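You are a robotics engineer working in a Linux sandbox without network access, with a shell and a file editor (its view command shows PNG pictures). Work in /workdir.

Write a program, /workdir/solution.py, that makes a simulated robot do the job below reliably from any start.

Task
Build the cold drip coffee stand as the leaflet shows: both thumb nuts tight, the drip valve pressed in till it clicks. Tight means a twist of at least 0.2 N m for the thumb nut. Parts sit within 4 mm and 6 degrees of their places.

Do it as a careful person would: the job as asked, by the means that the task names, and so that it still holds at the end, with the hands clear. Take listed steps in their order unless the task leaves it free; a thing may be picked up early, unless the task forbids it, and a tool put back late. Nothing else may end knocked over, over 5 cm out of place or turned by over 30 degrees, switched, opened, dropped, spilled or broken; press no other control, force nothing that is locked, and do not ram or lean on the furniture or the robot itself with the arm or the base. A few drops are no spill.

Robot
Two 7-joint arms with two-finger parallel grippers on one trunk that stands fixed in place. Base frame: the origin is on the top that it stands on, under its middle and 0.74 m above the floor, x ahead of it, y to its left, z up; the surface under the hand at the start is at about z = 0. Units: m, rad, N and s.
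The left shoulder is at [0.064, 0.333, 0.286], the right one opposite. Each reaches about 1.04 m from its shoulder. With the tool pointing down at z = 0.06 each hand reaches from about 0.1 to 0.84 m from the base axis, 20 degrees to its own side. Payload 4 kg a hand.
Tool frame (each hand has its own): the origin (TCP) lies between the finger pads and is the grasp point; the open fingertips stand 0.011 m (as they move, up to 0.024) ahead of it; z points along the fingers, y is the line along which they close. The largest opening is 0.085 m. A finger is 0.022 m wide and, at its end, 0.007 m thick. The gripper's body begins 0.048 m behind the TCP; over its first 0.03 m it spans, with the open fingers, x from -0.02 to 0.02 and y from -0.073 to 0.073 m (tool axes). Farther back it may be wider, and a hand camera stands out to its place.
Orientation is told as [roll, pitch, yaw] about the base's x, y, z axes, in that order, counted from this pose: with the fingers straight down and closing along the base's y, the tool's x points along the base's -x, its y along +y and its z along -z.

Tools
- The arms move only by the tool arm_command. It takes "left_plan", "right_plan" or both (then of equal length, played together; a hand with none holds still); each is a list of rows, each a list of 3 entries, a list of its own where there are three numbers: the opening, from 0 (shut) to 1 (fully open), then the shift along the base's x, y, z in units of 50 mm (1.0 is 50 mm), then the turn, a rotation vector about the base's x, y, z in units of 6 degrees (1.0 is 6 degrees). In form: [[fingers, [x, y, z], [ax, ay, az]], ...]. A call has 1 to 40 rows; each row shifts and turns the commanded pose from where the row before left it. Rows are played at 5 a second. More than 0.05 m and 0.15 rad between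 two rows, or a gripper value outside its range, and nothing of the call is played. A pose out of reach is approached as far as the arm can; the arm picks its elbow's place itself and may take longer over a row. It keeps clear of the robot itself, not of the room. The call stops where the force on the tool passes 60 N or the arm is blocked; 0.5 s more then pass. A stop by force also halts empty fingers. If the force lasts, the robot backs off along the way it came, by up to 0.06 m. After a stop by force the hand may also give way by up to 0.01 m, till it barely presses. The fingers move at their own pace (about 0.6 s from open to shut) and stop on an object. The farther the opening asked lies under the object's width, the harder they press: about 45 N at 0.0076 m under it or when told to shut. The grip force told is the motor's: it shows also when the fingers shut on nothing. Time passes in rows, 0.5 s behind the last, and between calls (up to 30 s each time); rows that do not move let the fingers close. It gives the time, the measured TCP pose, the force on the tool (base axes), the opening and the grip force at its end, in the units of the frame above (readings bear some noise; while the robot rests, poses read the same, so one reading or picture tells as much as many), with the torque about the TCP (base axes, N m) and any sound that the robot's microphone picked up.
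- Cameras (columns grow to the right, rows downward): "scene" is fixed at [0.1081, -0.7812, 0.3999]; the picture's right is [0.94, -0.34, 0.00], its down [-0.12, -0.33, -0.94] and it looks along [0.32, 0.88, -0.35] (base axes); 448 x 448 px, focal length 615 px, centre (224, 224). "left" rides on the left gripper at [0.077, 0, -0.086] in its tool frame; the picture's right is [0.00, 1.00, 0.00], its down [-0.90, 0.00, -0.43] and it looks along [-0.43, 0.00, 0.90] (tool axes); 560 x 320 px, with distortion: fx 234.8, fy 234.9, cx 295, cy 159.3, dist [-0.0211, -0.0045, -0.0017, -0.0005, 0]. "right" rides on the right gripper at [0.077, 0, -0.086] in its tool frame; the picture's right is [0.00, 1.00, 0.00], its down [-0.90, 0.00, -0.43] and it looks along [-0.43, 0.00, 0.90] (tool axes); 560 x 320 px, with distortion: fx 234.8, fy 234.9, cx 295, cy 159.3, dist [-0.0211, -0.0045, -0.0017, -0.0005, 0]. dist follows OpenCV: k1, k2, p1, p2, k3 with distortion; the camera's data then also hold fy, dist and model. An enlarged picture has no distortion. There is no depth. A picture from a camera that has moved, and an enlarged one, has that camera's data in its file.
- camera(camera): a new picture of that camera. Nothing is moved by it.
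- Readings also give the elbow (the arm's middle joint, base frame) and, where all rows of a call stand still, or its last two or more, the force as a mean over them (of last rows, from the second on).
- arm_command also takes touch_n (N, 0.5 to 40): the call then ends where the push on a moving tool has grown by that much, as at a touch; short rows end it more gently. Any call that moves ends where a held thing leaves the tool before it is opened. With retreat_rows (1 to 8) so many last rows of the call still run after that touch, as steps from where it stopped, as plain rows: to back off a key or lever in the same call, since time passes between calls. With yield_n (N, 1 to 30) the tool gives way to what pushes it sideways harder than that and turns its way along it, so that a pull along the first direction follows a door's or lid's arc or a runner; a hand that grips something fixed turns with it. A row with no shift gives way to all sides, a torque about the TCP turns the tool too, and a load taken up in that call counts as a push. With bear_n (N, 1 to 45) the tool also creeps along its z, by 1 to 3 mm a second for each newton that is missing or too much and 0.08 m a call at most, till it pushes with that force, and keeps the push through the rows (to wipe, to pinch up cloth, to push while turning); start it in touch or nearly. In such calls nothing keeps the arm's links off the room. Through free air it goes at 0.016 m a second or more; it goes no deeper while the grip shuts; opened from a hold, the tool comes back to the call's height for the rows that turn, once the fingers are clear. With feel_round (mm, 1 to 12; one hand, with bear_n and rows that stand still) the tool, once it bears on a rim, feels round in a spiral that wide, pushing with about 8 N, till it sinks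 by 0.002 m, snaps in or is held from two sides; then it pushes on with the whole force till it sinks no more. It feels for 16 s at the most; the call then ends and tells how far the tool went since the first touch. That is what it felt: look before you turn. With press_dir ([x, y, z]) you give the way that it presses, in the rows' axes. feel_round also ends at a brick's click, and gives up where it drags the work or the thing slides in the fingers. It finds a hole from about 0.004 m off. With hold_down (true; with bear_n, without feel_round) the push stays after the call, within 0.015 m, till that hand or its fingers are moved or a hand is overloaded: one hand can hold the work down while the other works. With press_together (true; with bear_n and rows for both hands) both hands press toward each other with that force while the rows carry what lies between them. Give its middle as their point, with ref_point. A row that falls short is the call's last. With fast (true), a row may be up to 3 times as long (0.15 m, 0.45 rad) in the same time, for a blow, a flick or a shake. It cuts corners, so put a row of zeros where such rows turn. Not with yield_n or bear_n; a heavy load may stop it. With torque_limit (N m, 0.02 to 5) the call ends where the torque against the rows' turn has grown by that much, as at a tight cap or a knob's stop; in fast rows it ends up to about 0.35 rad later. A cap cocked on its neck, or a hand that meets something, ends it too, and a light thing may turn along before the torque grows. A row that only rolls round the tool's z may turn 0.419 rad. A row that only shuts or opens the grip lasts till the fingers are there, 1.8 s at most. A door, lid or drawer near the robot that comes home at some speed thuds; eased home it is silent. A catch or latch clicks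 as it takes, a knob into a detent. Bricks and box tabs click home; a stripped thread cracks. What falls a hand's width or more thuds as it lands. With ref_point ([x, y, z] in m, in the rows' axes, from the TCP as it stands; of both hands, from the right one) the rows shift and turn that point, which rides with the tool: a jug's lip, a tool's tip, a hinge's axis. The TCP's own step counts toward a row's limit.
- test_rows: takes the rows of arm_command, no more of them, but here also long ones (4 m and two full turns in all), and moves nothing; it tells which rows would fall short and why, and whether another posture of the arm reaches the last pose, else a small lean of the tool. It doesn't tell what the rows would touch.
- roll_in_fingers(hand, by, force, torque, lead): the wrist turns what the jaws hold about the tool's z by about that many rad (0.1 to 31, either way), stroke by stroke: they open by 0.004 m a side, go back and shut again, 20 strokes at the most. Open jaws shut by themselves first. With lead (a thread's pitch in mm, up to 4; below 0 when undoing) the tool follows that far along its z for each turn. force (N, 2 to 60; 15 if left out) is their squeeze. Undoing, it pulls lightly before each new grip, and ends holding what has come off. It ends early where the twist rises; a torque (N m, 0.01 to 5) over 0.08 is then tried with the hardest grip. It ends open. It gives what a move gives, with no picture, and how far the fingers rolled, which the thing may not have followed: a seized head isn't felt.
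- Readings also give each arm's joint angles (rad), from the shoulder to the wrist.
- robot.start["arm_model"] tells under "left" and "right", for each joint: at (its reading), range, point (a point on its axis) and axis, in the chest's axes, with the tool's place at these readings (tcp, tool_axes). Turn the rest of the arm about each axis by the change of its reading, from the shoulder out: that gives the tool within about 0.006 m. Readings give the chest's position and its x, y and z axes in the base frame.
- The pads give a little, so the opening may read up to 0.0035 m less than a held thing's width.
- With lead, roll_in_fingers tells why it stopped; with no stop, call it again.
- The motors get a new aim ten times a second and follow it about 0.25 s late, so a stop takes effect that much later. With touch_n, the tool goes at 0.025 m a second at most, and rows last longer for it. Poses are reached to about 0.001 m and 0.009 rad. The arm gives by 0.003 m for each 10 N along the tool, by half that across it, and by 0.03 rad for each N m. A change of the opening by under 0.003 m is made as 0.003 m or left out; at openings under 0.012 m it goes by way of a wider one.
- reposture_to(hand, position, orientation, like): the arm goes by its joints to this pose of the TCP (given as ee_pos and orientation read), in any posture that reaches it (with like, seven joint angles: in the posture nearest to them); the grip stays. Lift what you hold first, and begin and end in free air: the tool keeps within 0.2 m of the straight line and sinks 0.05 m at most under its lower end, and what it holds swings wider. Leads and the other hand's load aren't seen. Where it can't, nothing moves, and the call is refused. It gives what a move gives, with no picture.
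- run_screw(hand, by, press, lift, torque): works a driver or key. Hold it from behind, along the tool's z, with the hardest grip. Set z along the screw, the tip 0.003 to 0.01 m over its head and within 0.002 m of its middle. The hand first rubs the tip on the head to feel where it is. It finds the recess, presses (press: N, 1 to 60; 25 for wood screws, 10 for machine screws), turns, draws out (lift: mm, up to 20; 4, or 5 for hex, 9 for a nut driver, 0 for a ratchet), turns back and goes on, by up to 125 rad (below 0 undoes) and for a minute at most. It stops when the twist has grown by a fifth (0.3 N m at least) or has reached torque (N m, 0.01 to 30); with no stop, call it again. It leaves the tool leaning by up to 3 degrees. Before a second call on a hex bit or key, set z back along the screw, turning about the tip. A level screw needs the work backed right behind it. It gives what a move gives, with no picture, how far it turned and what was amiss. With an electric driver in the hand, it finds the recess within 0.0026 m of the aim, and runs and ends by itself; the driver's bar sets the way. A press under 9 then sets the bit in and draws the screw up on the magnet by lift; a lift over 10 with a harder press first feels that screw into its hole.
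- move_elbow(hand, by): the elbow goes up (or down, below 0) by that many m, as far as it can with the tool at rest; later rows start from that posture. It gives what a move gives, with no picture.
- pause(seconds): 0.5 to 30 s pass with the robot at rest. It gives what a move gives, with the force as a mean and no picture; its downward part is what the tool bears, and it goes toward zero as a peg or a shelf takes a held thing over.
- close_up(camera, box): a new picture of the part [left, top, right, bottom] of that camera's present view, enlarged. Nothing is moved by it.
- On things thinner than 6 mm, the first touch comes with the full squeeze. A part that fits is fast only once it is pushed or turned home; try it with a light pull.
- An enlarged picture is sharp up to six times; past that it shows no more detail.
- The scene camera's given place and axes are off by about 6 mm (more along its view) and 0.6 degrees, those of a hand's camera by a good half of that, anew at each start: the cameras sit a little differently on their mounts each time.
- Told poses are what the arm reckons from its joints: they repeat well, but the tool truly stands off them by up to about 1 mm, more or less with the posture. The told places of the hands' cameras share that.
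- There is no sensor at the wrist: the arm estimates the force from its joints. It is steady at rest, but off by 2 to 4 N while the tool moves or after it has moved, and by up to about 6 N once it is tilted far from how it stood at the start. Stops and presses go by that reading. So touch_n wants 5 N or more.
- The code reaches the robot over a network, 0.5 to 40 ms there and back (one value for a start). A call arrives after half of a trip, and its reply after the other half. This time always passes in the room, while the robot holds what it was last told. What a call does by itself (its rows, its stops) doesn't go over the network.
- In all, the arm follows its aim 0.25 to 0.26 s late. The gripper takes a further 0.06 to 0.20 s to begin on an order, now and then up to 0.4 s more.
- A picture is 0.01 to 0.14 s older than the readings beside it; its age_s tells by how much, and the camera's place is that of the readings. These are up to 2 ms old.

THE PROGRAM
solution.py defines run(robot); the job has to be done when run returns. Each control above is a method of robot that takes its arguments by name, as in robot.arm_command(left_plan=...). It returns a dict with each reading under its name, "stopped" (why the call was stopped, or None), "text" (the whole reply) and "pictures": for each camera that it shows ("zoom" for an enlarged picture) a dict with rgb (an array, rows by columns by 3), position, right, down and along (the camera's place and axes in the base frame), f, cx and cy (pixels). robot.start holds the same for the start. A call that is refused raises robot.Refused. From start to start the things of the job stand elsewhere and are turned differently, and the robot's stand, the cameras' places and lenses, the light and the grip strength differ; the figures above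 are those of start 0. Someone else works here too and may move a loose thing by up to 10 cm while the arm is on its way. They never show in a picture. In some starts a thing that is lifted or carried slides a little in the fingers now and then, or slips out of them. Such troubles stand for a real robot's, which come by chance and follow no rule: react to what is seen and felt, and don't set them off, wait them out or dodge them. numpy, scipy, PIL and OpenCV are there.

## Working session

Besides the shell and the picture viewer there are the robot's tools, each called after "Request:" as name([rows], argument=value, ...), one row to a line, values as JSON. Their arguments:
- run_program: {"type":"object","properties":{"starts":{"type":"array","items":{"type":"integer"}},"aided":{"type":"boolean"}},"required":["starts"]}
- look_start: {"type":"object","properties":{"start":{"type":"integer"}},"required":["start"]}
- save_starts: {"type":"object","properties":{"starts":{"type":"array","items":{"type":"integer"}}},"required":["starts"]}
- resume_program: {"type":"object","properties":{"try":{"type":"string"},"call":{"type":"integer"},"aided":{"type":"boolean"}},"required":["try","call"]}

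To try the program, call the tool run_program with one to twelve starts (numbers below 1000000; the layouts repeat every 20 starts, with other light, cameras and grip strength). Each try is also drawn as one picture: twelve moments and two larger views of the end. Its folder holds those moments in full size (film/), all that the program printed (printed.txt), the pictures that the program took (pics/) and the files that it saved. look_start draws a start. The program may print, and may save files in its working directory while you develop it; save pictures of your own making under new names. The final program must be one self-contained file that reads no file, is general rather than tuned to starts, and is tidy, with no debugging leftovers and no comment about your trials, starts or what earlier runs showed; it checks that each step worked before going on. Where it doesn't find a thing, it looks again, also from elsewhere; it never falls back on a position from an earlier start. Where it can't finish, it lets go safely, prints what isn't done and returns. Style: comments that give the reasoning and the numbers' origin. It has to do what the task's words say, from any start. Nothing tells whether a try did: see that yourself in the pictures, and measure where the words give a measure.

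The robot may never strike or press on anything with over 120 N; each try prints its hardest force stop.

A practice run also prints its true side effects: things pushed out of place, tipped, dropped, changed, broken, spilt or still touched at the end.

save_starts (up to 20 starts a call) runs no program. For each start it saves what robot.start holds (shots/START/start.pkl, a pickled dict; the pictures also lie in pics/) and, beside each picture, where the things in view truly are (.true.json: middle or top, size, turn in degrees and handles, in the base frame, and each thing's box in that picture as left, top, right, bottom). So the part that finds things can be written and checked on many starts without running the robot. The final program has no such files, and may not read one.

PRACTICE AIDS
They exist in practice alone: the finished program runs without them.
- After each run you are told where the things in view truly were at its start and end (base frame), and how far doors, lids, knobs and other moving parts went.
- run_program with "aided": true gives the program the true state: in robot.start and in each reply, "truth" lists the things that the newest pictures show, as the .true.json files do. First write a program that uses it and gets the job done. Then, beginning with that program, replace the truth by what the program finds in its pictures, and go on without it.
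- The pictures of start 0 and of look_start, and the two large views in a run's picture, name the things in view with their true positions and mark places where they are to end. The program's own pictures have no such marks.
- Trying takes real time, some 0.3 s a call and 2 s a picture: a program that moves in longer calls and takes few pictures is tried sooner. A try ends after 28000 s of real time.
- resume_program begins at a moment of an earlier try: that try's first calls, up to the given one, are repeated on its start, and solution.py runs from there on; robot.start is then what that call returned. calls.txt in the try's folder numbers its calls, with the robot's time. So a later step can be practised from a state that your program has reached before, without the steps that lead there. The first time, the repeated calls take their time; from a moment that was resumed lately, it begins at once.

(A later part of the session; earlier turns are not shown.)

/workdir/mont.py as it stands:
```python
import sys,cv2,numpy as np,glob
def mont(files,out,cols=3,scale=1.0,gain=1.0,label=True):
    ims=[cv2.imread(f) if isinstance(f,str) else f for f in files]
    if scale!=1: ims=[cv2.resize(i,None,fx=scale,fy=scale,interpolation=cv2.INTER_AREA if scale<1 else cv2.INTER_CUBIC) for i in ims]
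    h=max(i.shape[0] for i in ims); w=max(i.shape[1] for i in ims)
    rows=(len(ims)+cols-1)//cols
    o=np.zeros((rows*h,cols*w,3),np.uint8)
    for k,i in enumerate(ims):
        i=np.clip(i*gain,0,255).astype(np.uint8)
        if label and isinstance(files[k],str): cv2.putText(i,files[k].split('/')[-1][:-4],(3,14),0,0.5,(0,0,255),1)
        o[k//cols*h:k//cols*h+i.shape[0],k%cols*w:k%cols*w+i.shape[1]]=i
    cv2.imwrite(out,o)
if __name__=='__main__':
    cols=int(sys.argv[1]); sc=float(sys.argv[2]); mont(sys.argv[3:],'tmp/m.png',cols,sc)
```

```bash
cd /workdir; cat src/h_job.py src/z_run.py; cat final.sh build.sh
```

```text
# ----------------------------------------------------------------------------
# Picking up and setting down
# ----------------------------------------------------------------------------

TOUCH = 7.0         # N: well over the 2 to 4 N by which the force reading wanders
CREEP = 0.0075      # m/s: a stop comes 0.25 s late, that is 2 mm or 6 N at this speed
# The hand is not quite where it is told, nor quite so turned.
ARM_ERROR = np.diag([0.8 * MM, 0.8 * MM, 0.4 * MM, 0.1 * DEG, 0.1 * DEG, 0.3 * DEG])


def level(moved, pivot):
    """What of a motion lies in the table's plane."""
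    return motion(np.r_[(apply(moved, pivot) - pivot)[:2], 0, 0, 0, yaw_of(moved)], pivot)


class Handler(Planner):
    move = None         # the move that is under way

    def locate(self, arm, things, usual, utmost, view=None, pivot=None):
        """How the things stand off their believed pose in a close picture."""
        view = view or arm.camera.look(np.vstack([t.skin() for t in things]), 12 * MM)
        pivot = things[0].middle() if pivot is None else pivot
        found = track([view], things, self.screens(*things), usual, utmost, pivot)
        note("locate", things[0].kind.name, found, view, things, self.screens(*things), arm, pivot)
        return found

    @staticmethod
    def lower(arm, by, speed=0.025):
        """Goes straight down; tells whether something was touched on the way."""
        before = arm.aim
        reply = arm.line(shifted(arm.aim, -UP * by), speed=speed, touch_n=TOUCH, still=1)
        if reply["stopped"]:
            arm.aim = shifted(before, UP * (arm.pose[2, 3] - before[2, 3]))
        note("lower", by / MM, bool(reply["stopped"]), (arm.pose[:3, 3] - before[:3, 3]) / MM, arm.force)
        return bool(reply["stopped"])

    def descend(self, arm, height, speed=0.025):
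        """Lowers the tool to this height, or until it bears. Tells if it does.

        The force is only estimated, so a touch counts when a second try gets no further.
        """
        for _ in range(4):
            before = arm.pose[2, 3]
            if not self.lower(arm, before - height, speed):
                return False
            if before - arm.pose[2, 3] < 1.2 * MM:
                break
            speed = CREEP
        return True

    def sink(self, arm, height, speed=0.025):
        """As descend, for the held part's underside."""
        return self.descend(arm, height + arm.pose[2, 3] - arm.load.pose[2, 3], speed)

    @staticmethod
    def lift(arm, height):
        reply = arm.line(shifted(arm.aim, UP * max(0, height - arm.aim[2, 3])), speed=0.1, still=1)
        if reply["stopped"]:
            raise Trouble(f"the {arm.name} arm was stopped as it rose: {reply['stopped']}")

    def in_hand(self, arm, view=None):
        """Corrects the held part's pose by a close picture.

        It may have slid down, as far as the pads reach on it, and swung between them. One picture
        hardly tells how far off a thing is, so each fit starts from the hold as it was taken,
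        and only a clear change counts as a new hold.
        """
        part, none, y = arm.load, np.zeros(3), arm.pose[:3, 1]
        part.pose = arm.pose @ inverse(arm.hold.grip)
        overlap = part.skin()[:, 2].max() - apply(arm.pose, Outline(arm.width).fingers)[:, 2].min()
        ways = np.array([np.r_[UP * MM, none], np.r_[np.cross(y, UP) * MM, none], np.r_[y * MM, none], np.r_[none, y * DEG]])
        slide = np.clip(overlap / MM, 5, 28)
        for utmost in ((slide, 0.6, 0.4, 8), (slide, 9, 0.4, 15)):
            found = self.locate(arm, [part], ways * np.c_[[0.6, 0.5, 0.4, 0.25]], ways * np.c_[list(utmost)],
                                view, apply(arm.pose, (0, 0, 0.012)))
            if found.bears_out(part):
                change = np.linalg.norm(apply(found.moved, part.skin()) - part.skin(), axis=1).max()
                part.pose = found.moved @ part.pose
                if change > 2.5 * MM:
                    note("SLID", part.kind.name, change / MM)
                    arm.hold = dataclasses.replace(arm.hold, grip=inverse(part.pose) @ arm.pose)
                return
            view = None
        arm.lose_load()

    def sight(self, arm, part, usual, utmost):
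        """Corrects a resting part's pose, and tells by how much. More than 5 mm calls for a new plan."""
        found = self.locate(arm, [part], part.ways(usual), part.ways(utmost))
        if not found.bears_out(part) or np.linalg.norm(apply(found.moved, part.middle()) - part.middle()) > 5 * MM:
            raise Trouble(f"the {part.kind.name} is not where it was")
        part.pose = found.moved @ part.pose
        return found.moved

    def reach(self, move):
        """Brings the hand, by sight, to its hold on the part."""
        arm, part, stance = move.arm, move.part, move.pick
        self.move = move
        self.park(arm.other)
        self.travel(arm, stance.above, move.hold.opening)
        arm.settle(self.sight(arm, part, 1.5 * MM, 10 * MM) @ stance.above)
        if self.descend(arm, stance.pose[2, 3]):
            if arm.pose[2, 3] > stance.pose[2, 3] + 2.5 * MM:
                raise Trouble(f"the fingers met something on their way to the {part.kind.name}")
            self.lift(arm, arm.aim[2, 3] + 2 * MM)      # off what the part rests on
        self.sight(arm, part, 0.7 * MM, 5 * MM)

    def pick(self, move):
        arm, hold, part = move.arm, move.hold, move.part
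        self.reach(move)
        arm.grip(0.0)
        note("grip", arm.width / MM, arm.force)
        if abs(arm.width - hold.width) > 4 * MM:
            arm.grip(hold.opening)
            raise Trouble(f"the fingers did not shut on the {part.kind.name}")
        # The pads have drawn it to their middle, and square to them.
        y, (_, across, axis) = arm.pose[:3, 1], part.pose[:3, :3].T
        normal = unit(y - (y @ axis) * axis if part.kind.round else across * (y @ across))
        part.pose = motion(np.r_[0, 0, 0, np.cross(normal, y)], arm.pose[:3, 3]) @ part.pose
        part.pose = shifted(part.pose, y * (y @ (arm.pose[:3, 3] - part.pose[:3, 3])))
        arm.load, arm.hold = part, dataclasses.replace(hold, grip=inverse(part.pose) @ arm.pose)
        self.lift(arm, move.pick.above[2, 3])
        self.in_hand(arm)

    def carry(self, move):
        """Takes the part to above its goal; the hand gives way by as much as the part has slid."""
        arm, self.move = move.arm, move
        self.park(arm.other)
        hangs = apply(inverse(arm.hold.grip) - inverse(move.hold.grip), arm.load.kind.skin) @ move.put.above[2, :3]
        self.travel(arm, shifted(move.put.above, -UP * min(0, hangs.min())))

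    @staticmethod
    def bringing(arm, goal, height):
        """The tool's pose at which the held part is over the goal, as it is to rest there, but this high."""
        part = arm.load
        spin = yaw_of(inverse(goal) @ part.pose)
        if not part.kind.round:
            spin = np.pi * np.round(spin / np.pi)
        return shifted(goal, UP * (height - goal[2, 3])) @ frame(rot=rot_z(spin)) @ inverse(part.pose) @ arm.pose

    def let_go(self, move, goal):
        """Takes the push off, opens the hand and rises from the part."""
        arm = move.arm
        arm.load, move.part.pose = None, goal
        arm.line(shifted(arm.aim, UP * (arm.pose[2, 3] - arm.aim[2, 3])))
        arm.grip(move.hold.release)
        self.lift(arm, move.put.above[2, 3])

    def set_down(self, move):
        arm, part, goal = move.arm, move.part, move.goal
        self.carry(move)
        self.in_hand(arm)
        arm.settle(self.bringing(arm, goal, part.pose[2, 3]))
        if not self.sink(arm, goal[2, 3] + 4 * MM):
            self.sink(arm, goal[2, 3] - 5 * MM, CREEP)
        self.in_hand(arm)
        # Beside a part that is laid on its side, the fingertips may be the first to touch.
        if part.pose[2, 3] > goal[2, 3] + (12 if is_lying(goal) else 5) * MM:
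            raise Trouble(f"the {part.kind.name} does not come to rest on the table")
        self.let_go(move, goal)

    def withdraw(self):
        """After a trouble: takes the hand straight up, out of what it is at."""
        if not self.move:
            return
        arm, hold = self.move.arm, self.move.hold
        stance = min(self.move.pick, self.move.put, key=lambda s: np.linalg.norm((s.pose - arm.pose)[:2, 3]))
        if not arm.load and arm.opening == 0 and hold.width:
            arm.grip(0.0)
            if arm.width > hold.width / 2:
                stance = self.shed(self.move)
            arm.grip(hold.opening if stance is self.move.pick else hold.release)
        self.lift(arm, stance.above[2, 3])
        self.move = None

    def shed(self, move):
        """Sets down a part that has slipped and still hangs in the fingers, who knows how."""
        arm, part, stance = move.arm, move.part, move.pick
        if np.linalg.norm((stance.pose - arm.pose)[:2, 3]) > 0.02:
            arm.load, arm.hold = part, dataclasses.replace(move.hold, width=arm.width, final=False)
            part.pose = arm.pose @ inverse(arm.hold.grip)
            aside = self.plan_aside(part)
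            if not aside:
                raise Trouble(f"there is no room to set the {part.kind.name} down")
            # It hangs lower than it was held, by half its height at the most.
            part.pose = shifted(part.pose, -UP * part.kind.height / 2)
            self.lift(arm, arm.aim[2, 3] + part.kind.height / 2)
            self.travel(arm, shifted(aside.put.above, UP * part.kind.height / 2))
            arm.load, part.pose, stance = None, NOWHERE, aside.put
        self.descend(arm, stance.pose[2, 3])
        return stance


# ----------------------------------------------------------------------------
# Building the stand
# ----------------------------------------------------------------------------

ATTEMPTS = 8
PITCH = 1.25        # mm: the rods are M8
FIRM = 42.0         # N: more than any push fit needs, and under the 60 N at which the arm stops
# Where a part is tried, in mm from where the pictures have its place: ahead of the camera, which
# they tell least well, and aside. It has 1 to 2 mm of play.
TRIES = [(0, 0), (0, 0), (1.5, 0), (-1.5, 0), (0, 1.2), (0, -1.2), (3, 0), (-3, 0)]


class Builder(Handler):
    doubt = False       # whether the stand has just been sought, for not showing from the hand's place

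    def step_aside(self, arm, points):
        """Moves a little, if need be, so that the held part does not hide these points from the camera."""
        outline = Outline(arm.width, apply(inverse(arm.pose), arm.load.skin()))
        side = arm.pose[:3, 1]
        ahead = np.cross(side, UP)
        points = np.vstack([points + UP * 2 * MM, points + 5 * MM * ahead])
        options = []
        for x, y, z in itertools.product((0, 0.03, 0.06), (0, 0.055, -0.055), (0, 0.03)):
            shift = x * ahead + y * side + z * UP
            T = shifted(arm.aim, shift)
            if arm.slack(T) > 0.03 and arm.gap(T, outline, self.solids(arm.load)) > 12 * MM:
                hiding = Thing(arm.load.kind, shifted(arm.load.pose, shift)).solids()
                shown = arm.camera.foresee(T).shows(points, hiding).mean()
                options.append((shown - 2 * np.linalg.norm(shift), tuple(shift)))
        shift = np.array(max(options, default=(0, (0, 0, 0)))[1])
        if shift.any():
            arm.line(shifted(arm.aim, shift), still=1)

    def find_stand(self, arm, step):
        """Checks that the stand is where it was, and corrects its pose by what shows of it."""
        tips = apply(self.base.pose, [(x * MM, 0, z * MM) for x in RODS for z in (LOWER, ROD_TOP)])
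        points = np.vstack([tips, apply(self.goal(step), step.rims)])
        view, middle = arm.camera.look(points, 15 * MM), points.mean(0)
        found = self.locate(arm, self.stand(), ARM_ERROR, on_table(3 * MM, 1 * DEG), view, middle)
        self.doubt = not (found.bears_out(self.base) or self.doubt)
        if self.doubt:
            self.deck = self.top() + 12 * MM
            raise Trouble("the stand does not show where it was")
        if found.bears_out(self.base):
            self.move_stand(level(found.moved, middle))

    def find_mouth(self, arm, step, with_load=False):
        """Looks closely at where the part is to go in, and corrects that by it."""
        rims, host = apply(self.goal(step), step.rims), self.host(step)
        points = [rims + UP * 5 * MM, rims - UP * 22 * MM] + [arm.load.skin()] * with_load
        view, middle = arm.camera.look(np.vstack(points), 12 * MM), rims.mean(0)
        if with_load:
            self.in_hand(arm, view)
        found = self.locate(arm, [host], ARM_ERROR, on_table(3 * MM), view, middle)
        if found.bears_out(host) and found.points >= 25:
            for thing in self.stand() if host is self.base else [host]:
                thing.pose = level(found.moved, middle) @ thing.pose

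    def insert(self, arm, step):
        """Brings the held part down through the mouth. Where it bears too early, it is raised and tried again."""
        part, side = arm.load, arm.pose[:3, 1]
        # It may have slid by a few mm that do not show. On the mouth's rim it would be much higher.
        slack, jams = min(0.6 * (step.mouth - step.bears), 6 * MM), 0
        for ahead, aside in TRIES:
            self.find_mouth(arm, step, with_load=True)
            goal = shifted(self.goal(step), (ahead * np.cross(UP, side) + aside * side) * MM)
            arm.settle(self.bringing(arm, goal, step.mouth + 4 * MM))
            note("shot", arm.camera.look(apply(self.goal(step), step.rims), 20 * MM), arm, self)
            inside = step.mouth - 6 * MM
            deep = inside > step.bears + 10 * MM
            if not (deep and (self.sink(arm, inside, CREEP) or self.sink(arm, step.bears + 4 * MM))):
                self.sink(arm, step.bears - 6 * MM, CREEP)
            if abs(part.pose[2, 3] - step.bears) > 2 * MM:
                self.in_hand(arm)
            note("seat", (part.pose[2, 3] - step.bears) / MM, (part.pose[:2, 3] - goal[:2, 3]) / MM)
            if -3 * MM < part.pose[2, 3] - step.bears < slack:
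                return
            note("RETRY", part.kind.name, (part.pose[2, 3] - step.bears) / MM)
            # If it sticks well past the mouth, it is cocked or the hand is in the way; no shift mends that.
            jams += part.pose[2, 3] < step.mouth - 12 * MM
            self.lift(arm, arm.pose[2, 3] + step.mouth + 15 * MM - part.pose[2, 3])
            if jams == 2:
                break
        arm.hold = dataclasses.replace(arm.hold, final=False)       # it is to be set down and taken anew
        raise Trouble(f"the {part.kind.name} does not go into its place")

    def put(self, move, step):
        arm, part = move.arm, move.part
        self.carry(move)
        self.in_hand(arm)
        self.find_stand(arm, step)
        height = max(part.pose[2, 3], self.top() + 0.02)
        self.lift(arm, arm.pose[2, 3] + height - part.pose[2, 3])
        if step.kind is not JUG:        # the recess is too far down to be seen better from aside
            self.step_aside(arm, apply(self.goal(step), step.rims))
            self.find_mouth(arm, step)
        arm.settle(self.bringing(arm, self.goal(step), height))
        if height > step.mouth + 40 * MM and self.sink(arm, step.mouth + 20 * MM):
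            raise Trouble(f"the {part.kind.name} met something on its way down")
        try:
            self.insert(arm, step)
        except Slip:
            # Once through the mouth, it can only come to rest in its place.
            if (arm.pose @ inverse(arm.hold.grip))[2, 3] > step.mouth - 2 * MM:
                raise
            note("SLIPPED IN", part.kind.name)
        self.let_go(move, self.goal(step))

    def inspect(self, step, part):
        """Looks from two sides, with the hand empty, whether the part is in its place."""
        before, part.pose = part.pose, self.goal(step)
        views, stand = self.look_round(part, *self.stand()), self.stand()
        found = track(views, stand, self.screens(*stand), ARM_ERROR, on_table(8 * MM, 3 * DEG), part.middle())
        note("inspect", "stand", found, views, stand, self.screens(*stand), None, part.middle())
        if found.bears_out(self.base):
            moved = level(found.moved, part.middle())
            self.move_stand(moved)
            part.pose = moved @ part.pose
            shifts = np.eye(6)[:3]
            found = track(views, [part], self.screens(part), shifts * MM, shifts * 8 * MM, part.middle())
            note("inspect", part.kind.name, found, views, [part], self.screens(part), None, part.middle())
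            if found.bears_out(part):
                part.pose = found.moved @ part.pose
                return
        part.pose = before
        raise Trouble(f"the {part.kind.name} does not show in its place")

    def place(self, step):
        """Gets a part to its place, by as many moves as that takes, and returns it."""
        for _ in range(ATTEMPTS):
            for part in self.loose:
                goal = self.goal(step)
                if (part.kind is step.kind and part not in [arm.load for arm in self.arms] and is_upright(part.pose)
                        and np.linalg.norm((part.pose - goal)[:3, 3]) < 3.5 * MM):
                    part.pose = shifted(goal, (part.pose - goal)[:3, 3] * [1, 1, 0])
                    self.loose.remove(part)
                    self.fitted.append(part)
                    return part
            move = self.next_move(step)
            note("STEP", move.part.kind.name, move.final, move.arm.name, np.round(np.arctan2(move.hold.grip[0, 2], -move.hold.grip[2, 2]) / DEG), move.merit)
            if not move.arm.load:
                self.pick(move)
            if not move.final:
                self.set_down(move)
                continue
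            try:
                self.put(move, step)
            except Slip as slip:
                print(f"Looking whether it has fallen into its place, since {slip}.")
                self.withdraw()
            self.move = None
            self.inspect(step, move.part)
        raise Trouble(f"the {step.kind.name} does not stay in its place")

    def tighten(self, step, nut):
        """Runs the nut down its rod, and tightens it."""
        move = self.plan_work(nut, HOLDS[NUT][:1])
        arm, along = move.arm, np.array([[0, 0, 1.0, 0, 0, 0]])

        def roll(by, torque):
            # The light squeeze slips at about 0.2 N m, so the nut cannot be overrun; the torque
            # is then reached slowly, with the hardest grip.
            reply = arm.read(self.robot.roll_in_fingers(hand=arm.name, by=by, force=15, torque=torque,
                                                        lead=PITCH * np.sign(by)))
            arm.aim, arm.opening = arm.pose, arm.width
            note("screw", by, torque, reply["stopped"], reply["fingers rolled"], reply["strokes"], arm.pose[:3, 3] / MM, arm.width / MM)
            return "torque" in str(reply["stopped"])

        self.reach(move)
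        for _ in range(ATTEMPTS):
            arm.grip(move.hold.release)
            arm.settle(move.hold.tool(nut.pose, yaw_of(arm.pose @ inverse(move.hold.grip)) - yaw_of(nut.pose)))
            tight = roll(min(16, 4 + 2 * np.pi * abs(nut.pose[2, 3] - step.place[2, 3]) / (PITCH * MM)), 0.3)
            found = self.locate(arm, [nut], np.vstack([on_table(0.3 * MM), along * 3 * MM]),
                                np.vstack([on_table(1 * MM), along * 7 * MM]))
            if not found.bears_out(nut):
                raise Trouble("the thumb nut does not show on its rod")
            nut.pose = found.moved @ nut.pose
            note("nut", (nut.pose[2, 3] - step.place[2, 3]) / MM)
            if tight and nut.pose[2, 3] < step.place[2, 3] + 1.5 * MM:
                # The twist is read to about 0.1 N m, hence twice the 0.2 N m that count as tight.
                roll(0.5, 0.4)
                self.withdraw()
                return
            if tight:
                note("BINDS")
                roll(-6.5, 0.4)     # it binds above the shelf: back by a turn, and anew
        raise Trouble("the thumb nut does not come tight")

    def clicked(self):
        return any(word in sound for arm in self.arms for sound in arm.sounds for word in ("snap", "click"))

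    def press(self, valve):
        """Pushes the valve down with shut fingers till it clicks. The arm gives, so that 2 mm add some 6 N."""
        if self.clicked():
            return
        move = self.plan_work(valve, PRESSES)
        arm = move.arm
        self.reach(move)
        start, rest = arm.aim, arm.force
        for depth in np.arange(4, 36, 2) * MM:
            reply = arm.line(shifted(start, -UP * depth), speed=CREEP, still=2)
            note("press", depth / MM, (arm.pose[:3, 3] - start[:3, 3]) / MM, arm.force - rest, arm.sounds)
            if self.clicked() or reply["stopped"] or np.linalg.norm(arm.force - rest) > FIRM:
                break
        self.withdraw()
        if not self.clicked():
            raise Trouble("the drip valve does not click")

    def persist(self, work, *args):
        """Does the work. After a trouble it takes the hand away, looks the table over and begins anew."""
        for attempt in range(ATTEMPTS):
            try:
                if attempt:
                    suspect = self.move and self.move.part
                    self.withdraw()
                    if self.leaflet:
                        self.review(suspect)
                return work(*args)
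            except (Trouble, self.robot.Refused) as trouble:
                note("trouble", trouble)
                if attempt + 1 == ATTEMPTS:
                    raise
                if self.move and not isinstance(trouble, Slip):
                    self.snags[self.move.arm, self.move.hold] += 1
                print(f"Looking again, since {trouble}.")

    def do(self, step):
        self.snags.clear()
        for arm in self.arms:
            arm.sounds.clear()
        part = self.persist(self.place, step)
        if step.kind is NUT:
            self.persist(self.tighten, step, part)
        if step.kind is VALVE:
            self.persist(self.press, part)

    def leave(self):
        """Sets down what is still held, and takes both hands out of the way."""
        with contextlib.suppress(Trouble):
            self.withdraw()
        for arm in self.arms:
            with contextlib.suppress(Trouble):
                move = arm.load and self.plan_aside(arm.load)
                if move:
                    self.set_down(move)
        for arm in self.arms:
            with contextlib.suppress(Trouble):
                self.park(arm)


def run(robot):
    builder, to_do = Builder(robot), list(STEPS)
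    try:
        builder.persist(builder.survey)
        while to_do:
            builder.do(to_do[0])
            del to_do[0]
        print("The stand is built: both thumb nuts are tight and the drip valve has clicked in.")
    except (Trouble, robot.Refused) as trouble:
        print(f"Stopped, since {trouble}. Not done: {', '.join(step.kind.name for step in to_do)}.")
    with contextlib.suppress(robot.Refused):
        builder.leave()
#!/bin/bash
cd /workdir; cat src/0_head.txt src/[a-h]_*.py src/z_run.py | grep -v '^ *note(' > solution.py; python3 -m py_compile solution.py; grep -n 'note\b' solution.py; wc solution.py
#!/bin/bash
cd /workdir; cat src/[a-h]_*.py "$@" > solution.py; python3 -m py_compile solution.py
```

```bash
cd /workdir; cat src/dev.py; cat tmp/off.py; cat tmp/t_x.py; cat tmp/t_fall.py; cat tmp/t_sh2.py
```

```text
# ---- development only
import pickle, time, traceback, sys, os, glob
np.set_printoptions(precision=2, suppress=True, linewidth=200)
PROBE=None; LOG=[]; TL=[]; TRUTH={}; _n=[0]; CALLS=[0]
KINDS={k.name:k for k in (BASE,LEAFLET,*KIT)}
def _draw(view,things,screens,name):
    k=2
    im=cv2.resize(np.clip(view.rgb[...,::-1],0,255).astype(np.uint8),None,fx=k,fy=k,interpolation=cv2.INTER_CUBIC)
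    m=Match(view,things,screens,0.6*MM)
    for p,c in zip(view.project(m.points),m.clear):
        cv2.circle(im,tuple(np.round(((p+0.5)*k-0.5)*16).astype(int)),20,(0,int(255*min(1,c*1.5)),int(255*(1-c))),-1,cv2.LINE_AA,4)
    cv2.imwrite(name,im,[cv2.IMWRITE_JPEG_QUALITY,88])
def _ps(ss): return [(s.pose,s.half,s.radius,s.bore) for s in ss]
def _pack(v): return dict(rgb=v.rgb.astype(np.uint8),f=v.f,cx=v.centre[0],cy=v.centre[1],pose=v.pose,robot=_ps(v.robot))
_f=[]
def say(*a):
    if not _f: _f.append(open('notes.txt','w'))
    print(*a,file=_f[0],flush=True)
def both(*a): say(*a); print(*a)
def note(tag,*a):
    if tag in ('locate','inspect','recover'):
        name,f,views,things,screens=a[:5]; views=views if isinstance(views,list) else [views]
        P=things[0].pose if len(a)<7 or a[6] is None else frame(a[6]); Q=f.moved@P; d=(Q[:3,3]-P[:3,3])/MM; w=turn_between(P,Q)/DEG
        tool=None; arm=a[5] if len(a)>5 else None
        if arm:
            tool=arm.pose; h=np.arctan2(tool[1,1],tool[0,1])-np.pi/2; R=rot_z(h); d=d@R; w=w@R
        say(f'  #{_n[0]+1} {"held" if arm and arm.load is things[0] else tag} {name}{"+"*(len(things)>1)}: sup {f.support:.2f} n {f.points} shift {d} turn {w}',f'views {len(views)}'*(tag!='locate'))
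        for view in views[:2]:
            _n[0]+=1
            _draw(view,[Thing(t.kind,f.moved@t.pose) for t in things],screens,f'v{_n[0]:03d}.jpg')
            LOG.append(dict(n=_n[0],tag=tag,view=_pack(view),things=[(t.kind.name,t.pose.copy()) for t in things],screens=_ps(screens),moved=f.moved,tool=tool,truth=dict(TRUTH)))
    elif tag=='edge':
        both('edge %.3f'%a[0]); pickle.dump([_pack(v) for v in a[1]],open('edge.pkl','wb'))
    elif tag=='shot':
        _n[0]+=1; view,arm,b=a; th=b.stand()+[arm.load]*bool(arm.load)
        _draw(view,th,[],f'v{_n[0]:03d}.jpg')
        LOG.append(dict(n=_n[0],tag=tag,view=_pack(view),things=[(t.kind.name,t.pose.copy()) for t in th],tool=arm.pose,truth=dict(TRUTH)))
    elif tag=='short' and 'changed by as much' in str(a[1]): pass
    elif tag=='STATE':
        b,k=a; T=lambda t:(t.kind.name,t.pose)
        pickle.dump(dict(base=T(b.base),leaflet=T(b.leaflet),loose=[T(t) for t in b.loose],fitted=[T(t) for t in b.fitted],holders=_ps(b.holders),table=_ps([b.table]),edge=b.edge,
            arms=[(x.aim,x.opening,x.camera.error,x.camera.mount,x.camera.picture) for x in b.arms],calls=CALLS[0]),open(f'state{k}.pkl','wb'))
        say(f'== state {k} at call {CALLS[0]}')
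    else: (both if tag[:4].isupper() and tag!='STEP' else say)((f'[{CALLS[0]}] ' if tag in ('STEP','trouble') else '  ')+tag,*[f'{x:.2f}' if isinstance(x,(float,np.floating)) else x for x in a])
class Counting:
    def __init__(s,r): s.r=r; s.Refused=r.Refused; s.start=r.start
    def __getattr__(s,n):
        def f(**k):
            CALLS[0]+=1; x=getattr(s.r,n)(**k)
            for key in x:
                if 'sound' in key or 'heard' in key or 'microphone' in key: say('   SOUND',key,x[key])
            if x.get('truth'): TRUTH['last']=x['truth']; TL.append((CALLS[0],x.get('clock'),x['truth']))
            for ln in x['text'].split('\n'):
                if not ln.startswith(('left_','right_','chest ','clock','stops so far','hardest press','left joints','right joints','picture','truth')) and n!='close_up' and 'changed by as much' not in ln and ln.strip(): say('   TEXT',n,ln[:300]) if not ln.startswith(('fingers rolled','strokes')) else 0
            return x
        return f
def run(robot):
    robot=Counting(robot); first=0
    cfg=eval(open('/workdir/tmp/resume.txt').read() or 'None')
    if robot.start['clock']>0:
        folder,first=cfg
        st=pickle.load(open(f'/workdir/runs/{folder}/state{first}.pkl','rb')); CALLS[0]=st['calls']
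        robot.start=dict(robot.start); robot.start['pictures']={h:a[4] for h,a in zip(HANDS,st['arms'])}
    b=Builder(robot)
    try:
        if robot.start['clock']>0:
            T=lambda t:Thing(KINDS[t[0]],t[1])
            b.base,b.leaflet,b.loose,b.fitted=T(st['base']),T(st['leaflet']),[T(t) for t in st['loose']],[T(t) for t in st['fitted']]
            b.holders=[Solid(*s) for s in st['holders']]; b.table=Solid(*st['table'][0]); b.place_wall(st['edge']); b.deck=DECK
            for x,a in zip(b.arms,st['arms']): x.aim,x.opening,x.camera.error,x.camera.mount=a[:4]
        else:
            b.persist(b.survey)
            say('cal',[(a.camera.error[:3,3]/MM,turn_between(np.eye(4),a.camera.error)/MM) for a in b.arms],b.base.pose[:2,3]/MM,yaw_of(b.base.pose)/DEG)
        if PROBE: PROBE(b,robot)
        for k in range(first,len(STEPS)) if not PROBE else []:
            note('STATE',b,k)
            b.do(STEPS[k]); print(k,end=' ')
    except Exception as e:
        say(traceback.format_exc()); print('ENDED',repr(e))
    try: b.leave()
    except Exception as e: say(traceback.format_exc()); print('LEAVE',repr(e))
    pickle.dump(LOG,open('log.pkl','wb')); pickle.dump(TL,open('truths.pkl','wb'))
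import os,sys
sys.path.insert(0,'/workdir')
exec(open('/workdir/dv.py').read().replace("for n in ('a_geometry','b_parts','c_vision')","for n in [os.path.basename(f)[:-3] for f in sorted(glob.glob('/workdir/src/[a-h]_*.py'))]"))
def note(*a): pass
class R0: start=_st
def load_state(run,k):
    st=pickle.load(open(glob.glob(f'/workdir/runs/{run}*/state{k}.pkl')[0],'rb')); b=Builder(R0)
    T=lambda t:Thing(KK[t[0]],t[1])
    b.base,b.leaflet,b.loose,b.fitted=T(st['base']),T(st['leaflet']),[T(t) for t in st['loose']],[T(t) for t in st['fitted']]
    b.holders=[Solid(*s) for s in st['holders']]; b.table=Solid(*st['table'][0]); b.place_wall(st.get('edge',0.8)); b.deck=DECK
    for x,a in zip(b.arms,st['arms']):
        x.aim,x.opening,x.camera.error,x.camera.mount=a[:4]; x.pose=x.aim; x.width=x.opening; x.angles=x.chain.angles(x.pose); x.elbow=x.chain.forward(x.angles)[1]
    return b
def run_views(run,first,last,b=None):
    """wide views of a run's pictures between two calls, with calibrated poses"""
    import json
    d=glob.glob(f'/workdir/runs/{run}*')[0]; out=[]
    for fn in sorted(glob.glob(d+'/pics/*_zoom.json')):
        n=int(os.path.basename(fn).split('_')[0])
        if first<=n<=last:
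            p=json.load(open(fn)); p['rgb']=cv2.imread(fn[:-4]+'png')[...,::-1]; out.append((n,p))
    return out
exec(open('/workdir/tmp/off.py').read())
names={'shelf':'stand shelf','jug':'coffee jug','filter':'steel filter'}
L=load_log(sys.argv[1])
for n in map(int,sys.argv[2:]):
    l=L[n]
    if 'moved' not in l: continue
    th=logthings(l,True)[0]; ts=[x for x in l['truth']['last'] if x['name']==names.get(th.kind.name,th.kind.name)]
    if not ts: continue
    t=min(ts,key=lambda x:np.linalg.norm(x['centre']-th.middle()))
    print(n,th.kind.name,((th.middle()-t['centre'])/MM).round(1),'lean',round(lean_of(th.pose)/DEG,1),'true',t['tilt'],t['foot_top_z'],'mine',th.skin()[:,2].min().round(4),th.skin()[:,2].max().round(4))
exec(open('/workdir/tmp/t_plan.py').read().split("if __name__")[0])
for seed in map(int,sys.argv[1:]):
  rng=np.random.default_rng(seed)
  for K in (LONG,SHORT,VALVE,TANK,CUP,JUG,FILTER,CUP_LID,NUT):
    for P in K.postures[0 if K is VALVE else 1:]:
        b=bench(20+seed%20); part=[t for t in b.loose if t.kind is K][0]
        while True:
            part.pose=standing(rng.uniform(0.15,0.55),rng.uniform(-0.35,0.4),0,rng.uniform(0,6.3))@P
            if gap_between(part.skin(),b.solids(part)+b.room+[a.foot() for a in b.arms])>0.012: break
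        txt=f'{seed} {K.name} {lean_of(P)/DEG:.0f} at {part.middle()[:2].round(2)} gap {gap_between(part.skin(),b.solids(part),0.1)/MM:.0f}:'; t0=time.time()
        for _ in range(3):
            m=b.plan_toward([part],[shifted(b.base.pose,UP*0.235)],True) if K is VALVE else b.plan_righting(part)
            if not m: txt+=' !!none'; break
            txt+=f' {m.arm.name[0]}{np.arctan2(m.hold.grip[0,2],-m.hold.grip[2,2])/DEG:.0f}({m.pick.merit:.2f},{m.put.merit:.2f})->{lean_of(m.goal)/DEG:.0f}'
            part.pose=m.goal
            if is_upright(part.pose): break
        print(txt,f'{time.time()-t0:.0f}s',flush=True)
exec(open('/workdir/tmp/off.py').read())
b=load_state('033_start85',9); part=[t for t in b.loose if t.kind is SHELF][0]
solids=b.solids(part); goal=b.goal(STEPS[9])
D=lambda m: m and (m.arm.name,round(np.arctan2(m.hold.grip[0,2],-m.hold.grip[2,2])/DEG),round(m.hold.grip[0,3]/MM),round(m.pick.merit,2),round(m.put.merit,2))
for hold in HOLDS[SHELF]:
  for arm in b.arms:
    with b.parked(arm.other):
        s=best_stance(arm,hold,part,solids,0.04,hold.opening,0.05)
        if s: print('pick',arm.name,round(np.arctan2(hold.grip[0,2],-hold.grip[2,2])/DEG),round(hold.grip[0,3]/MM),s.merit)
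        if hold.final:
          s=best_stance(arm,hold,Thing(SHELF,goal),solids,0.05,hold.release,0.05)
          if s: print('put',arm.name,round(np.arctan2(hold.grip[0,2],-hold.grip[2,2])/DEG),round(hold.grip[0,3]/MM),round(s.merit,2))
for spot in b.free_spots(part,SHELF.postures[0]):
    print(spot[:2,3],round(yaw_of(spot)/DEG),D(b.plan([Thing(SHELF,spot)],[goal],True,0.1,[part])),D(b.plan([part],[spot],False,0.1)))
for t in b.things(): print(t.kind.name,t.pose[:3,3])
```

```bash
cd /workdir; grep -n -v -E "posture|elbow|repost|settle|  there" runs/034_start92/notes.txt | sed -n '/== state 8/,$p' | cut -c1-220 | head -60; ls runs/034_start92 | head -30; for s in 80 81 82 83 84 86 87 88 96 105 125; do echo "== $s"; grep -E "drip valve" runs/034_start$s/notes.txt | grep -v -E "there|detect" | cut -c1-200; done
```

```text
414:== state 8 at call 422
415:[422] STEP short sleeve True left 45.00 1.00
419:  #108 locate short sleeve: sup 0.88 n 104 shift [0.66 0.17 0.  ] turn [0. 0. 0.] 
423:  lower 83.43 False [ -0.71  -0.39 -82.82] [-0.4 -0.7  0.5]
424:  #109 locate short sleeve: sup 0.94 n 112 shift [ 0.18 -0.07  0.  ] turn [0. 0. 0.] 
425:  grip 17.60 [-0.4 -0.7  0.6]
426:  #110 held short sleeve: sup 0.94 n 76 shift [ 0.14 -0.02 -0.03] turn [0.   0.06 0.  ] 
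427:   SOUND heard thud
428:   TEXT arm_command heard: thud
429:   TEXT arm_command stopped in row 13 (left hand): the held thing left the tool; the commanded pose is now the measured one
430:  short [ -23.58 -212.09  165.49] stopped in row 13 (left hand): the held thing left the tool; the commanded pose is now the measured one
439:  #111 inspect stand+: sup 0.64 n 1784 shift [-0.13 -0.26  0.12] turn [-0.01  0.02 -0.05] views 2
440:  #113 inspect short sleeve: sup 0.24 n 169 shift [ 6.79 -2.89  1.71] turn [0. 0. 0.] views 2
441:[446] trouble the short sleeve does not show in its place
459:  follow 0.73 1748 [0.12 0.22]
472:  hint short sleeve 0.57 [396.84 208.83   9.5 ] 90.00 90.00
473:  #115 recover short sleeve: sup 0.69 n 210 shift [-0.04 -0.03  0.  ] turn [-0.   -0.    0.02] views 2
474:[475] trouble no hand finds room to fit the short sleeve
495:  follow 0.72 1749 [-0.11 -0.03]
503:[500] trouble no hand finds room to fit the short sleeve
524:  follow 0.71 1750 [0.12 0.04]
532:[525] trouble no hand finds room to fit the short sleeve
553:  follow 0.71 1742 [ 0.05 -0.09]
561:[550] trouble no hand finds room to fit the short sleeve
582:  follow 0.72 1744 [-0.01 -0.07]
590:[575] trouble no hand finds room to fit the short sleeve
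611:  follow 0.73 1749 [-0.08  0.12]
619:[600] trouble no hand finds room to fit the short sleeve
640:  follow 0.72 1745 [-0.03  0.14]
648:[625] trouble no hand finds room to fit the short sleeve
649:Traceback (most recent call last):
650:  File "solution.py", line 2252, in run
651:    b.do(STEPS[k]); print(k,end=' ')
652:    ~~~~^^^^^^^^^^
653:  File "solution.py", line 2157, in do
654:    part = self.persist(self.place, step)
655:  File "solution.py", line 2144, in persist
656:    return work(*args)
657:  File "solution.py", line 2064, in place
658:    move = self.next_move(step)
659:  File "solution.py", line 1730, in next_move
660:    raise Trouble(f"no hand finds room to fit the {step.kind.name}")
661:<run_path>.Trouble: no hand finds room to fit the short sleeve
662:
calls.txt
edge.pkl
film
film.png
log.pkl
notes.txt
pics
printed.txt
solution.py
state0.pkl
state1.pkl
state2.pkl
state3.pkl
state4.pkl
state5.pkl
state6.pkl
state7.pkl
state8.pkl
truths.pkl
v001.jpg
v002.jpg
v003.jpg
v004.jpg
v005.jpg
v006.jpg
v007.jpg
v008.jpg
v009.jpg
v010.jpg
v011.jpg
== 80
[744] STEP drip valve True right 20.00 1.00
  #197 locate drip valve: sup 0.69 n 123 shift [0.83 0.44 0.  ] turn [0. 0. 0.] 
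  #198 locate drip valve: sup 0.68 n 127 shift [-0.06  0.48  0.  ] turn [0. 0. 0.] 
  #199 held drip valve: sup 0.83 n 94 shift [-0.52 -0.41 -0.25] turn [ 0.    0.34 -0.  ] 
  #200 held drip valve: sup 0.84 n 94 shift [-0.4  -0.08 -0.12] turn [-0.   0.4  0. ] 
  #203 held drip valve: sup 0.83 n 94 shift [-0.38 -0.18 -0.19] turn [-0.    0.38  0.  ] 
  #208 inspect drip valve: sup 0.81 n 115 shift [ 0.18 -0.44 -0.49] turn [0. 0. 0.] views 2
  #210 locate drip valve: sup 0.84 n 57 shift [-0.62  0.06  0.  ] turn [0. 0. 0.] 
  #211 locate drip valve: sup 0.79 n 39 shift [0.13 0.21 0.  ] turn [0. 0. 0.] 
== 81
[774] STEP drip valve True right 20.00 1.00
  #200 locate drip valve: sup 0.65 n 123 shift [-0.42 -0.2   0.  ] turn [0. 0. 0.] 
  #201 locate drip valve: sup 0.69 n 125 shift [0.12 0.04 0.  ] turn [0. 0. 0.] 
  #202 held drip valve: sup 0.83 n 91 shift [ 0.1  -0.54 -0.43] turn [-0.   -1.67 -0.01] 
  SLID drip valve 3.68
  #203 held drip valve: sup 0.82 n 92 shift [ 0.3   0.21 -1.3 ] turn [ 0.   -1.19 -0.  ] 
  SLID drip valve 3.08
  #206 held drip valve: sup 0.83 n 92 shift [ 0.22  0.01 -0.1 ] turn [-0.  -0.1 -0. ] 
  #211 inspect drip valve: sup 0.78 n 114 shift [-0.63 -0.33 -0.59] turn [0. 0. 0.] views 2
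  #213 locate drip valve: sup 0.79 n 57 shift [-0.07 -0.44  0.  ] turn [0. 0. 0.] 
  #214 locate drip valve: sup 0.79 n 41 shift [-0.24  0.14  0.  ] turn [0. 0. 0.] 
== 82
[689] STEP drip valve True right 20.00 1.00
  #192 locate drip valve: sup 0.63 n 123 shift [-0.87  0.5   0.  ] turn [0. 0. 0.] 
  #193 locate drip valve: sup 0.63 n 127 shift [ 0.37 -0.12  0.  ] turn [0. 0. 0.] 
  #194 held drip valve: sup 0.77 n 94 shift [ 0.27 -0.63 -0.01] turn [ 0.   -0.31 -0.  ] 
  #195 held drip valve: sup 0.78 n 94 shift [ 0.05 -0.91 -0.12] turn [-0.   -1.29  0.  ] 
  SLID drip valve 2.91
  #198 held drip valve: sup 0.82 n 94 shift [-0.06 -0.06  0.19] turn [-0.   -0.07  0.  ] 
  #203 inspect drip valve: sup 0.83 n 116 shift [-0.25  0.03  0.36] turn [0. 0. 0.] views 2
  #205 locate drip valve: sup 0.80 n 57 shift [0.24 0.31 0.  ] turn [0. 0. 0.] 
  #206 locate drip valve: sup 0.75 n 41 shift [-0.23  0.02  0.  ] turn [0. 0. 0.] 
== 83
[751] STEP drip valve True right 20.00 1.00
  #202 locate drip valve: sup 0.67 n 123 shift [-0.99 -0.05  0.  ] turn [0. 0. 0.] 
  #203 locate drip valve: sup 0.67 n 125 shift [0.49 0.12 0.  ] turn [0. 0. 0.] 
  #204 held drip valve: sup 0.85 n 92 shift [-0.05  0.23 -0.15] turn [ 0.   -1.85  0.  ] 
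  SLID drip valve 3.85
  #205 held drip valve: sup 0.84 n 92 shift [ 0.09 -0.01 -0.04] turn [ 0.    0.04 -0.  ] 
  #208 held drip valve: sup 0.82 n 92 shift [ 0.02 -0.13 -0.06] turn [ 0.    0.03 -0.  ] 
  #213 inspect drip valve: sup 0.80 n 115 shift [-0.24 -0.22  0.12] turn [0. 0. 0.] views 2
  #215 locate drip valve: sup 0.83 n 57 shift [-0.14 -0.37  0.  ] turn [0. 0. 0.] 
  #216 locate drip valve: sup 0.76 n 41 shift [0.23 0.01 0.  ] turn [0. 0. 0.] 
== 84
[689] STEP drip valve True right 20.00 1.00
  #193 locate drip valve: sup 0.59 n 122 shift [ 0.36 -0.68  0.  ] turn [0. 0. 0.] 
  #194 locate drip valve: sup 0.65 n 126 shift [-0.02 -0.14  0.  ] turn [0. 0. 0.] 
  #195 held drip valve: sup 0.74 n 92 shift [-0.14  0.55  0.36] turn [0.   2.79 0.01] 
  SLID drip valve 6.06
  #196 held drip valve: sup 0.80 n 92 shift [ 0.24  0.27 -0.52] turn [-0.   -4.48  0.  ] 
  SLID drip valve 9.65
  #199 held drip valve: sup 0.81 n 92 shift [ 0.19 -0.03 -0.14] turn [-0.   -0.04  0.  ] 
  #204 inspect drip valve: sup 0.81 n 115 shift [-0.2   0.39  0.04] turn [0. 0. 0.] views 2
  #206 locate drip valve: sup 0.80 n 56 shift [-1.25  1.01  0.  ] turn [0. 0. 0.] 
  #207 locate drip valve: sup 0.77 n 39 shift [-0.05  0.19  0.  ] turn [0. 0. 0.] 
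== 86
[672] STEP drip valve True right 20.00 1.00
  #194 locate drip valve: sup 0.64 n 122 shift [-0.69  0.21  0.  ] turn [0. 0. 0.] 
  #195 locate drip valve: sup 0.68 n 124 shift [-0.33 -0.15  0.  ] turn [0. 0. 0.] 
  #196 held drip valve: sup 0.77 n 95 shift [-0.23 -0.62  0.62] turn [-0.   2.4  0. ] 
  SLID drip valve 5.43
  #197 held drip valve: sup 0.79 n 94 shift [ 0.24 -0.12 -0.77] turn [-0.   -4.21  0.  ] 
  SLID drip valve 9.18
  #200 held drip valve: sup 0.80 n 94 shift [ 0.09 -0.05  0.  ] turn [ 0.    0.03 -0.  ] 
  #205 inspect drip valve: sup 0.78 n 115 shift [ 0.27 -0.61 -0.47] turn [0. 0. 0.] views 2
  #207 locate drip valve: sup 0.87 n 56 shift [ 0.15 -0.76  0.  ] turn [0. 0. 0.] 
  #208 locate drip valve: sup 0.84 n 40 shift [-0.06 -0.06  0.  ] turn [0. 0. 0.] 
== 87
[764] STEP drip valve True right 20.00 1.00
  #206 locate drip valve: sup 0.67 n 122 shift [-0.98 -0.05  0.  ] turn [0. 0. 0.] 
  #207 locate drip valve: sup 0.69 n 126 shift [0.2 0.  0. ] turn [0. 0. 0.] 
  #208 held drip valve: sup 0.84 n 94 shift [ 0.15 -0.52 -0.47] turn [ 0.   -2.03 -0.01] 
  SLID drip valve 4.50
  #209 held drip valve: sup 0.82 n 92 shift [ 0.14  0.14 -0.16] turn [ 0.    0.04 -0.  ] 
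  #212 held drip valve: sup 0.80 n 92 shift [ 0.08  0.17 -0.12] turn [0.   0.07 0.  ] 
  #217 inspect drip valve: sup 0.80 n 116 shift [-0.66 -0.05 -0.34] turn [0. 0. 0.] views 2
  #219 locate drip valve: sup 0.77 n 57 shift [-0.33  0.02  0.  ] turn [0. 0. 0.] 
  #220 locate drip valve: sup 0.76 n 42 shift [ 0.04 -0.03  0.  ] turn [0. 0. 0.] 
== 88
[714] STEP drip valve True right 20.00 1.00
  #197 locate drip valve: sup 0.62 n 123 shift [-0.19 -0.65  0.  ] turn [0. 0. 0.] 
  #198 locate drip valve: sup 0.66 n 127 shift [-0.4  -0.21  0.  ] turn [0. 0. 0.] 
  #199 held drip valve: sup 0.75 n 92 shift [ 0.13  0.65 -0.01] turn [ 0.  -1.8 -0. ] 
  SLID drip valve 3.99
  #200 held drip valve: sup 0.72 n 90 shift [ 0.25 -0.11  0.12] turn [ 0.   -0.06 -0.  ] 
  #203 held drip valve: sup 0.73 n 90 shift [ 0.25 -0.14  0.09] turn [-0.   -0.09 -0.  ] 
  #208 inspect drip valve: sup 0.82 n 116 shift [ 0.03  0.29 -0.28] turn [0. 0. 0.] views 2
  #210 locate drip valve: sup 0.85 n 57 shift [0.06 0.6  0.  ] turn [0. 0. 0.] 
  #211 locate drip valve: sup 0.82 n 41 shift [-0.5   0.12  0.  ] turn [0. 0. 0.] 
== 96
[709] STEP drip valve True right 20.00 1.00
  #193 locate drip valve: sup 0.59 n 122 shift [-0.03  0.71  0.  ] turn [0. 0. 0.] 
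  #194 locate drip valve: sup 0.60 n 125 shift [0.09 0.04 0.  ] turn [0. 0. 0.] 
  #195 held drip valve: sup 0.79 n 95 shift [-0.16 -0.45 -0.2 ] turn [0.   0.12 0.  ] 
  #196 held drip valve: sup 0.84 n 95 shift [-0.43 -0.49  0.02] turn [-0.    0.29 -0.  ] 
  #199 held drip valve: sup 0.84 n 95 shift [-0.4  -0.46  0.01] turn [-0.    0.38 -0.  ] 
  #204 inspect drip valve: sup 0.78 n 116 shift [-0.27 -0.74 -0.04] turn [0. 0. 0.] views 2
  #206 locate drip valve: sup 0.76 n 56 shift [-0.18  0.2   0.  ] turn [0. 0. 0.] 
  #207 locate drip valve: sup 0.72 n 41 shift [ 0.08 -0.01  0.  ] turn [0. 0. 0.] 
== 105
[735] STEP drip valve True right 20.00 1.00
  #209 locate drip valve: sup 0.63 n 123 shift [-0.44 -0.14  0.  ] turn [0. 0. 0.] 
  #210 locate drip valve: sup 0.67 n 125 shift [0.09 0.14 0.  ] turn [0. 0. 0.] 
  #211 held drip valve: sup 0.81 n 92 shift [-0.32 -0.51  0.66] turn [-0.   2.5  0. ] 
  SLID drip valve 5.68
  #212 held drip valve: sup 0.83 n 92 shift [-0.02 -0.18 -0.65] turn [ 0.   -4.1  -0.01] 
  SLID drip valve 8.63
  #215 held drip valve: sup 0.81 n 92 shift [ 0.02 -0.09  0.02] turn [-0.   -0.03  0.  ] 
  #220 inspect drip valve: sup 0.80 n 116 shift [ 0.06 -0.6  -0.3 ] turn [0. 0. 0.] views 2
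  #222 locate drip valve: sup 0.82 n 56 shift [-0.23 -0.26  0.  ] turn [0. 0. 0.] 
  #223 locate drip valve: sup 0.78 n 39 shift [-0.2   0.08  0.  ] turn [0. 0. 0.] 
== 125
[700] STEP drip valve True right 20.00 1.00
  #197 locate drip valve: sup 0.60 n 123 shift [0.28 0.18 0.  ] turn [0. 0. 0.] 
  #198 locate drip valve: sup 0.64 n 127 shift [0.18 0.03 0.  ] turn [0. 0. 0.] 
  #199 held drip valve: sup 0.70 n 91 shift [-0.36 -0.51  0.52] turn [-0.    2.92  0.01] 
  SLID drip valve 6.56
  #200 held drip valve: sup 0.59 n 91 shift [-0.23  0.03  0.21] turn [-0.    0.16  0.  ] 
  #203 held drip valve: sup 0.70 n 92 shift [ 0.22 -0.26 -0.25] turn [ 0.   -4.33  0.  ] 
  SLID drip valve 9.28
  #208 inspect drip valve: sup 0.76 n 116 shift [-0.13 -0.61  0.01] turn [0. 0. 0.] views 2
  #210 locate drip valve: sup 0.82 n 57 shift [0.56 0.24 0.  ] turn [0. 0. 0.] 
  #211 locate drip valve: sup 0.80 n 41 shift [ 0.01 -0.15  0.  ] turn [0. 0. 0.] 
```

```bash
cd /workdir; for a in "81 202 203 206" "84 195 196 199" "86 196 197 200" "105 211 212 215" "125 199 200 203" "80 199 200 203" "83 204 205 208"; do set -- $a; s=$1; shift; echo == $s; python3 tmp/t_x.py 034_start$s "$@"; done; python3 mont.py 3 0.6 runs/034_start84/v195.jpg runs/034_start84/v196.jpg runs/034_start84/v199.jpg runs/034_start86/v196.jpg runs/034_start86/v197.jpg runs/034_start92/v115.jpg
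```

```text
== 81
202 drip valve [ 0.2  0.4 -0.1] lean 1.7 true 1 [0.045, 0.168] mine 0.0448 0.1672
203 drip valve [ 1.1  0.2 -0.4] lean 2.6 true 2 [0.364, 0.487] mine 0.3645 0.487
206 drip valve [ 0.6  0.3 -0.3] lean 0.2 true 0 [0.365, 0.487] mine 0.3647 0.4867
== 84
195 drip valve [ 1.1 -3.4  0.5] lean 2.8 true 2 [0.044, 0.167] mine 0.0453 0.1679
196 drip valve [-0.4 -0.3  0.1] lean 1.8 true 2 [0.365, 0.488] mine 0.365 0.4874
199 drip valve [ 0.1 -0.3 -0.3] lean 0.3 true 1 [0.365, 0.487] mine 0.3647 0.4867
== 86
196 drip valve [ 2.7 -3.   0.7] lean 2.4 true 2 [0.044, 0.167] mine 0.0446 0.1671
197 drip valve [ 0.5 -0.1 -0.4] lean 1.6 true 1 [0.364, 0.487] mine 0.3645 0.4869
200 drip valve [-0.1 -0.1 -0.5] lean 0.1 true 1 [0.364, 0.487] mine 0.3645 0.4865
== 105
211 drip valve [ 3.8 -1.6  0.5] lean 2.5 true 1 [0.045, 0.168] mine 0.0454 0.1679
212 drip valve [ 0.2  0.2 -0.1] lean 1.9 true 2 [0.365, 0.487] mine 0.3648 0.4872
215 drip valve [0.3 0.1 0.1] lean 0.4 true 1 [0.365, 0.488] mine 0.3651 0.4872
== 125
199 drip valve [ 2.8 -1.1  0.5] lean 3.0 true 1 [0.045, 0.168] mine 0.0454 0.168
200 drip valve [-1.  -3.6  0.5] lean 3.0 true 2 [0.365, 0.488] mine 0.3654 0.488
203 drip valve [-0.4  0.9 -0.5] lean 4.5 true 4 [0.365, 0.488] mine 0.3654 0.4881
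== 80
199 drip valve [ 0.3 -0.5  0.2] lean 0.5 true 1 [0.045, 0.168] mine 0.0452 0.1673
200 drip valve [ 0.1 -0.5 -0.6] lean 1.1 true 2 [0.364, 0.487] mine 0.3643 0.4866
203 drip valve [ 0.2 -0.6 -0.6] lean 0.4 true 1 [0.365, 0.487] mine 0.3644 0.4865
== 83
204 drip valve [-0.6 -0.4  0.2] lean 1.6 true 1 [0.045, 0.168] mine 0.0451 0.1675
205 drip valve [ 0.9  0.3 -0.2] lean 1.5 true 1 [0.365, 0.487] mine 0.3647 0.487
208 drip valve [ 0.9 -0.1 -0.1] lean 0.2 true 0 [0.365, 0.487] mine 0.3649 0.4869
```

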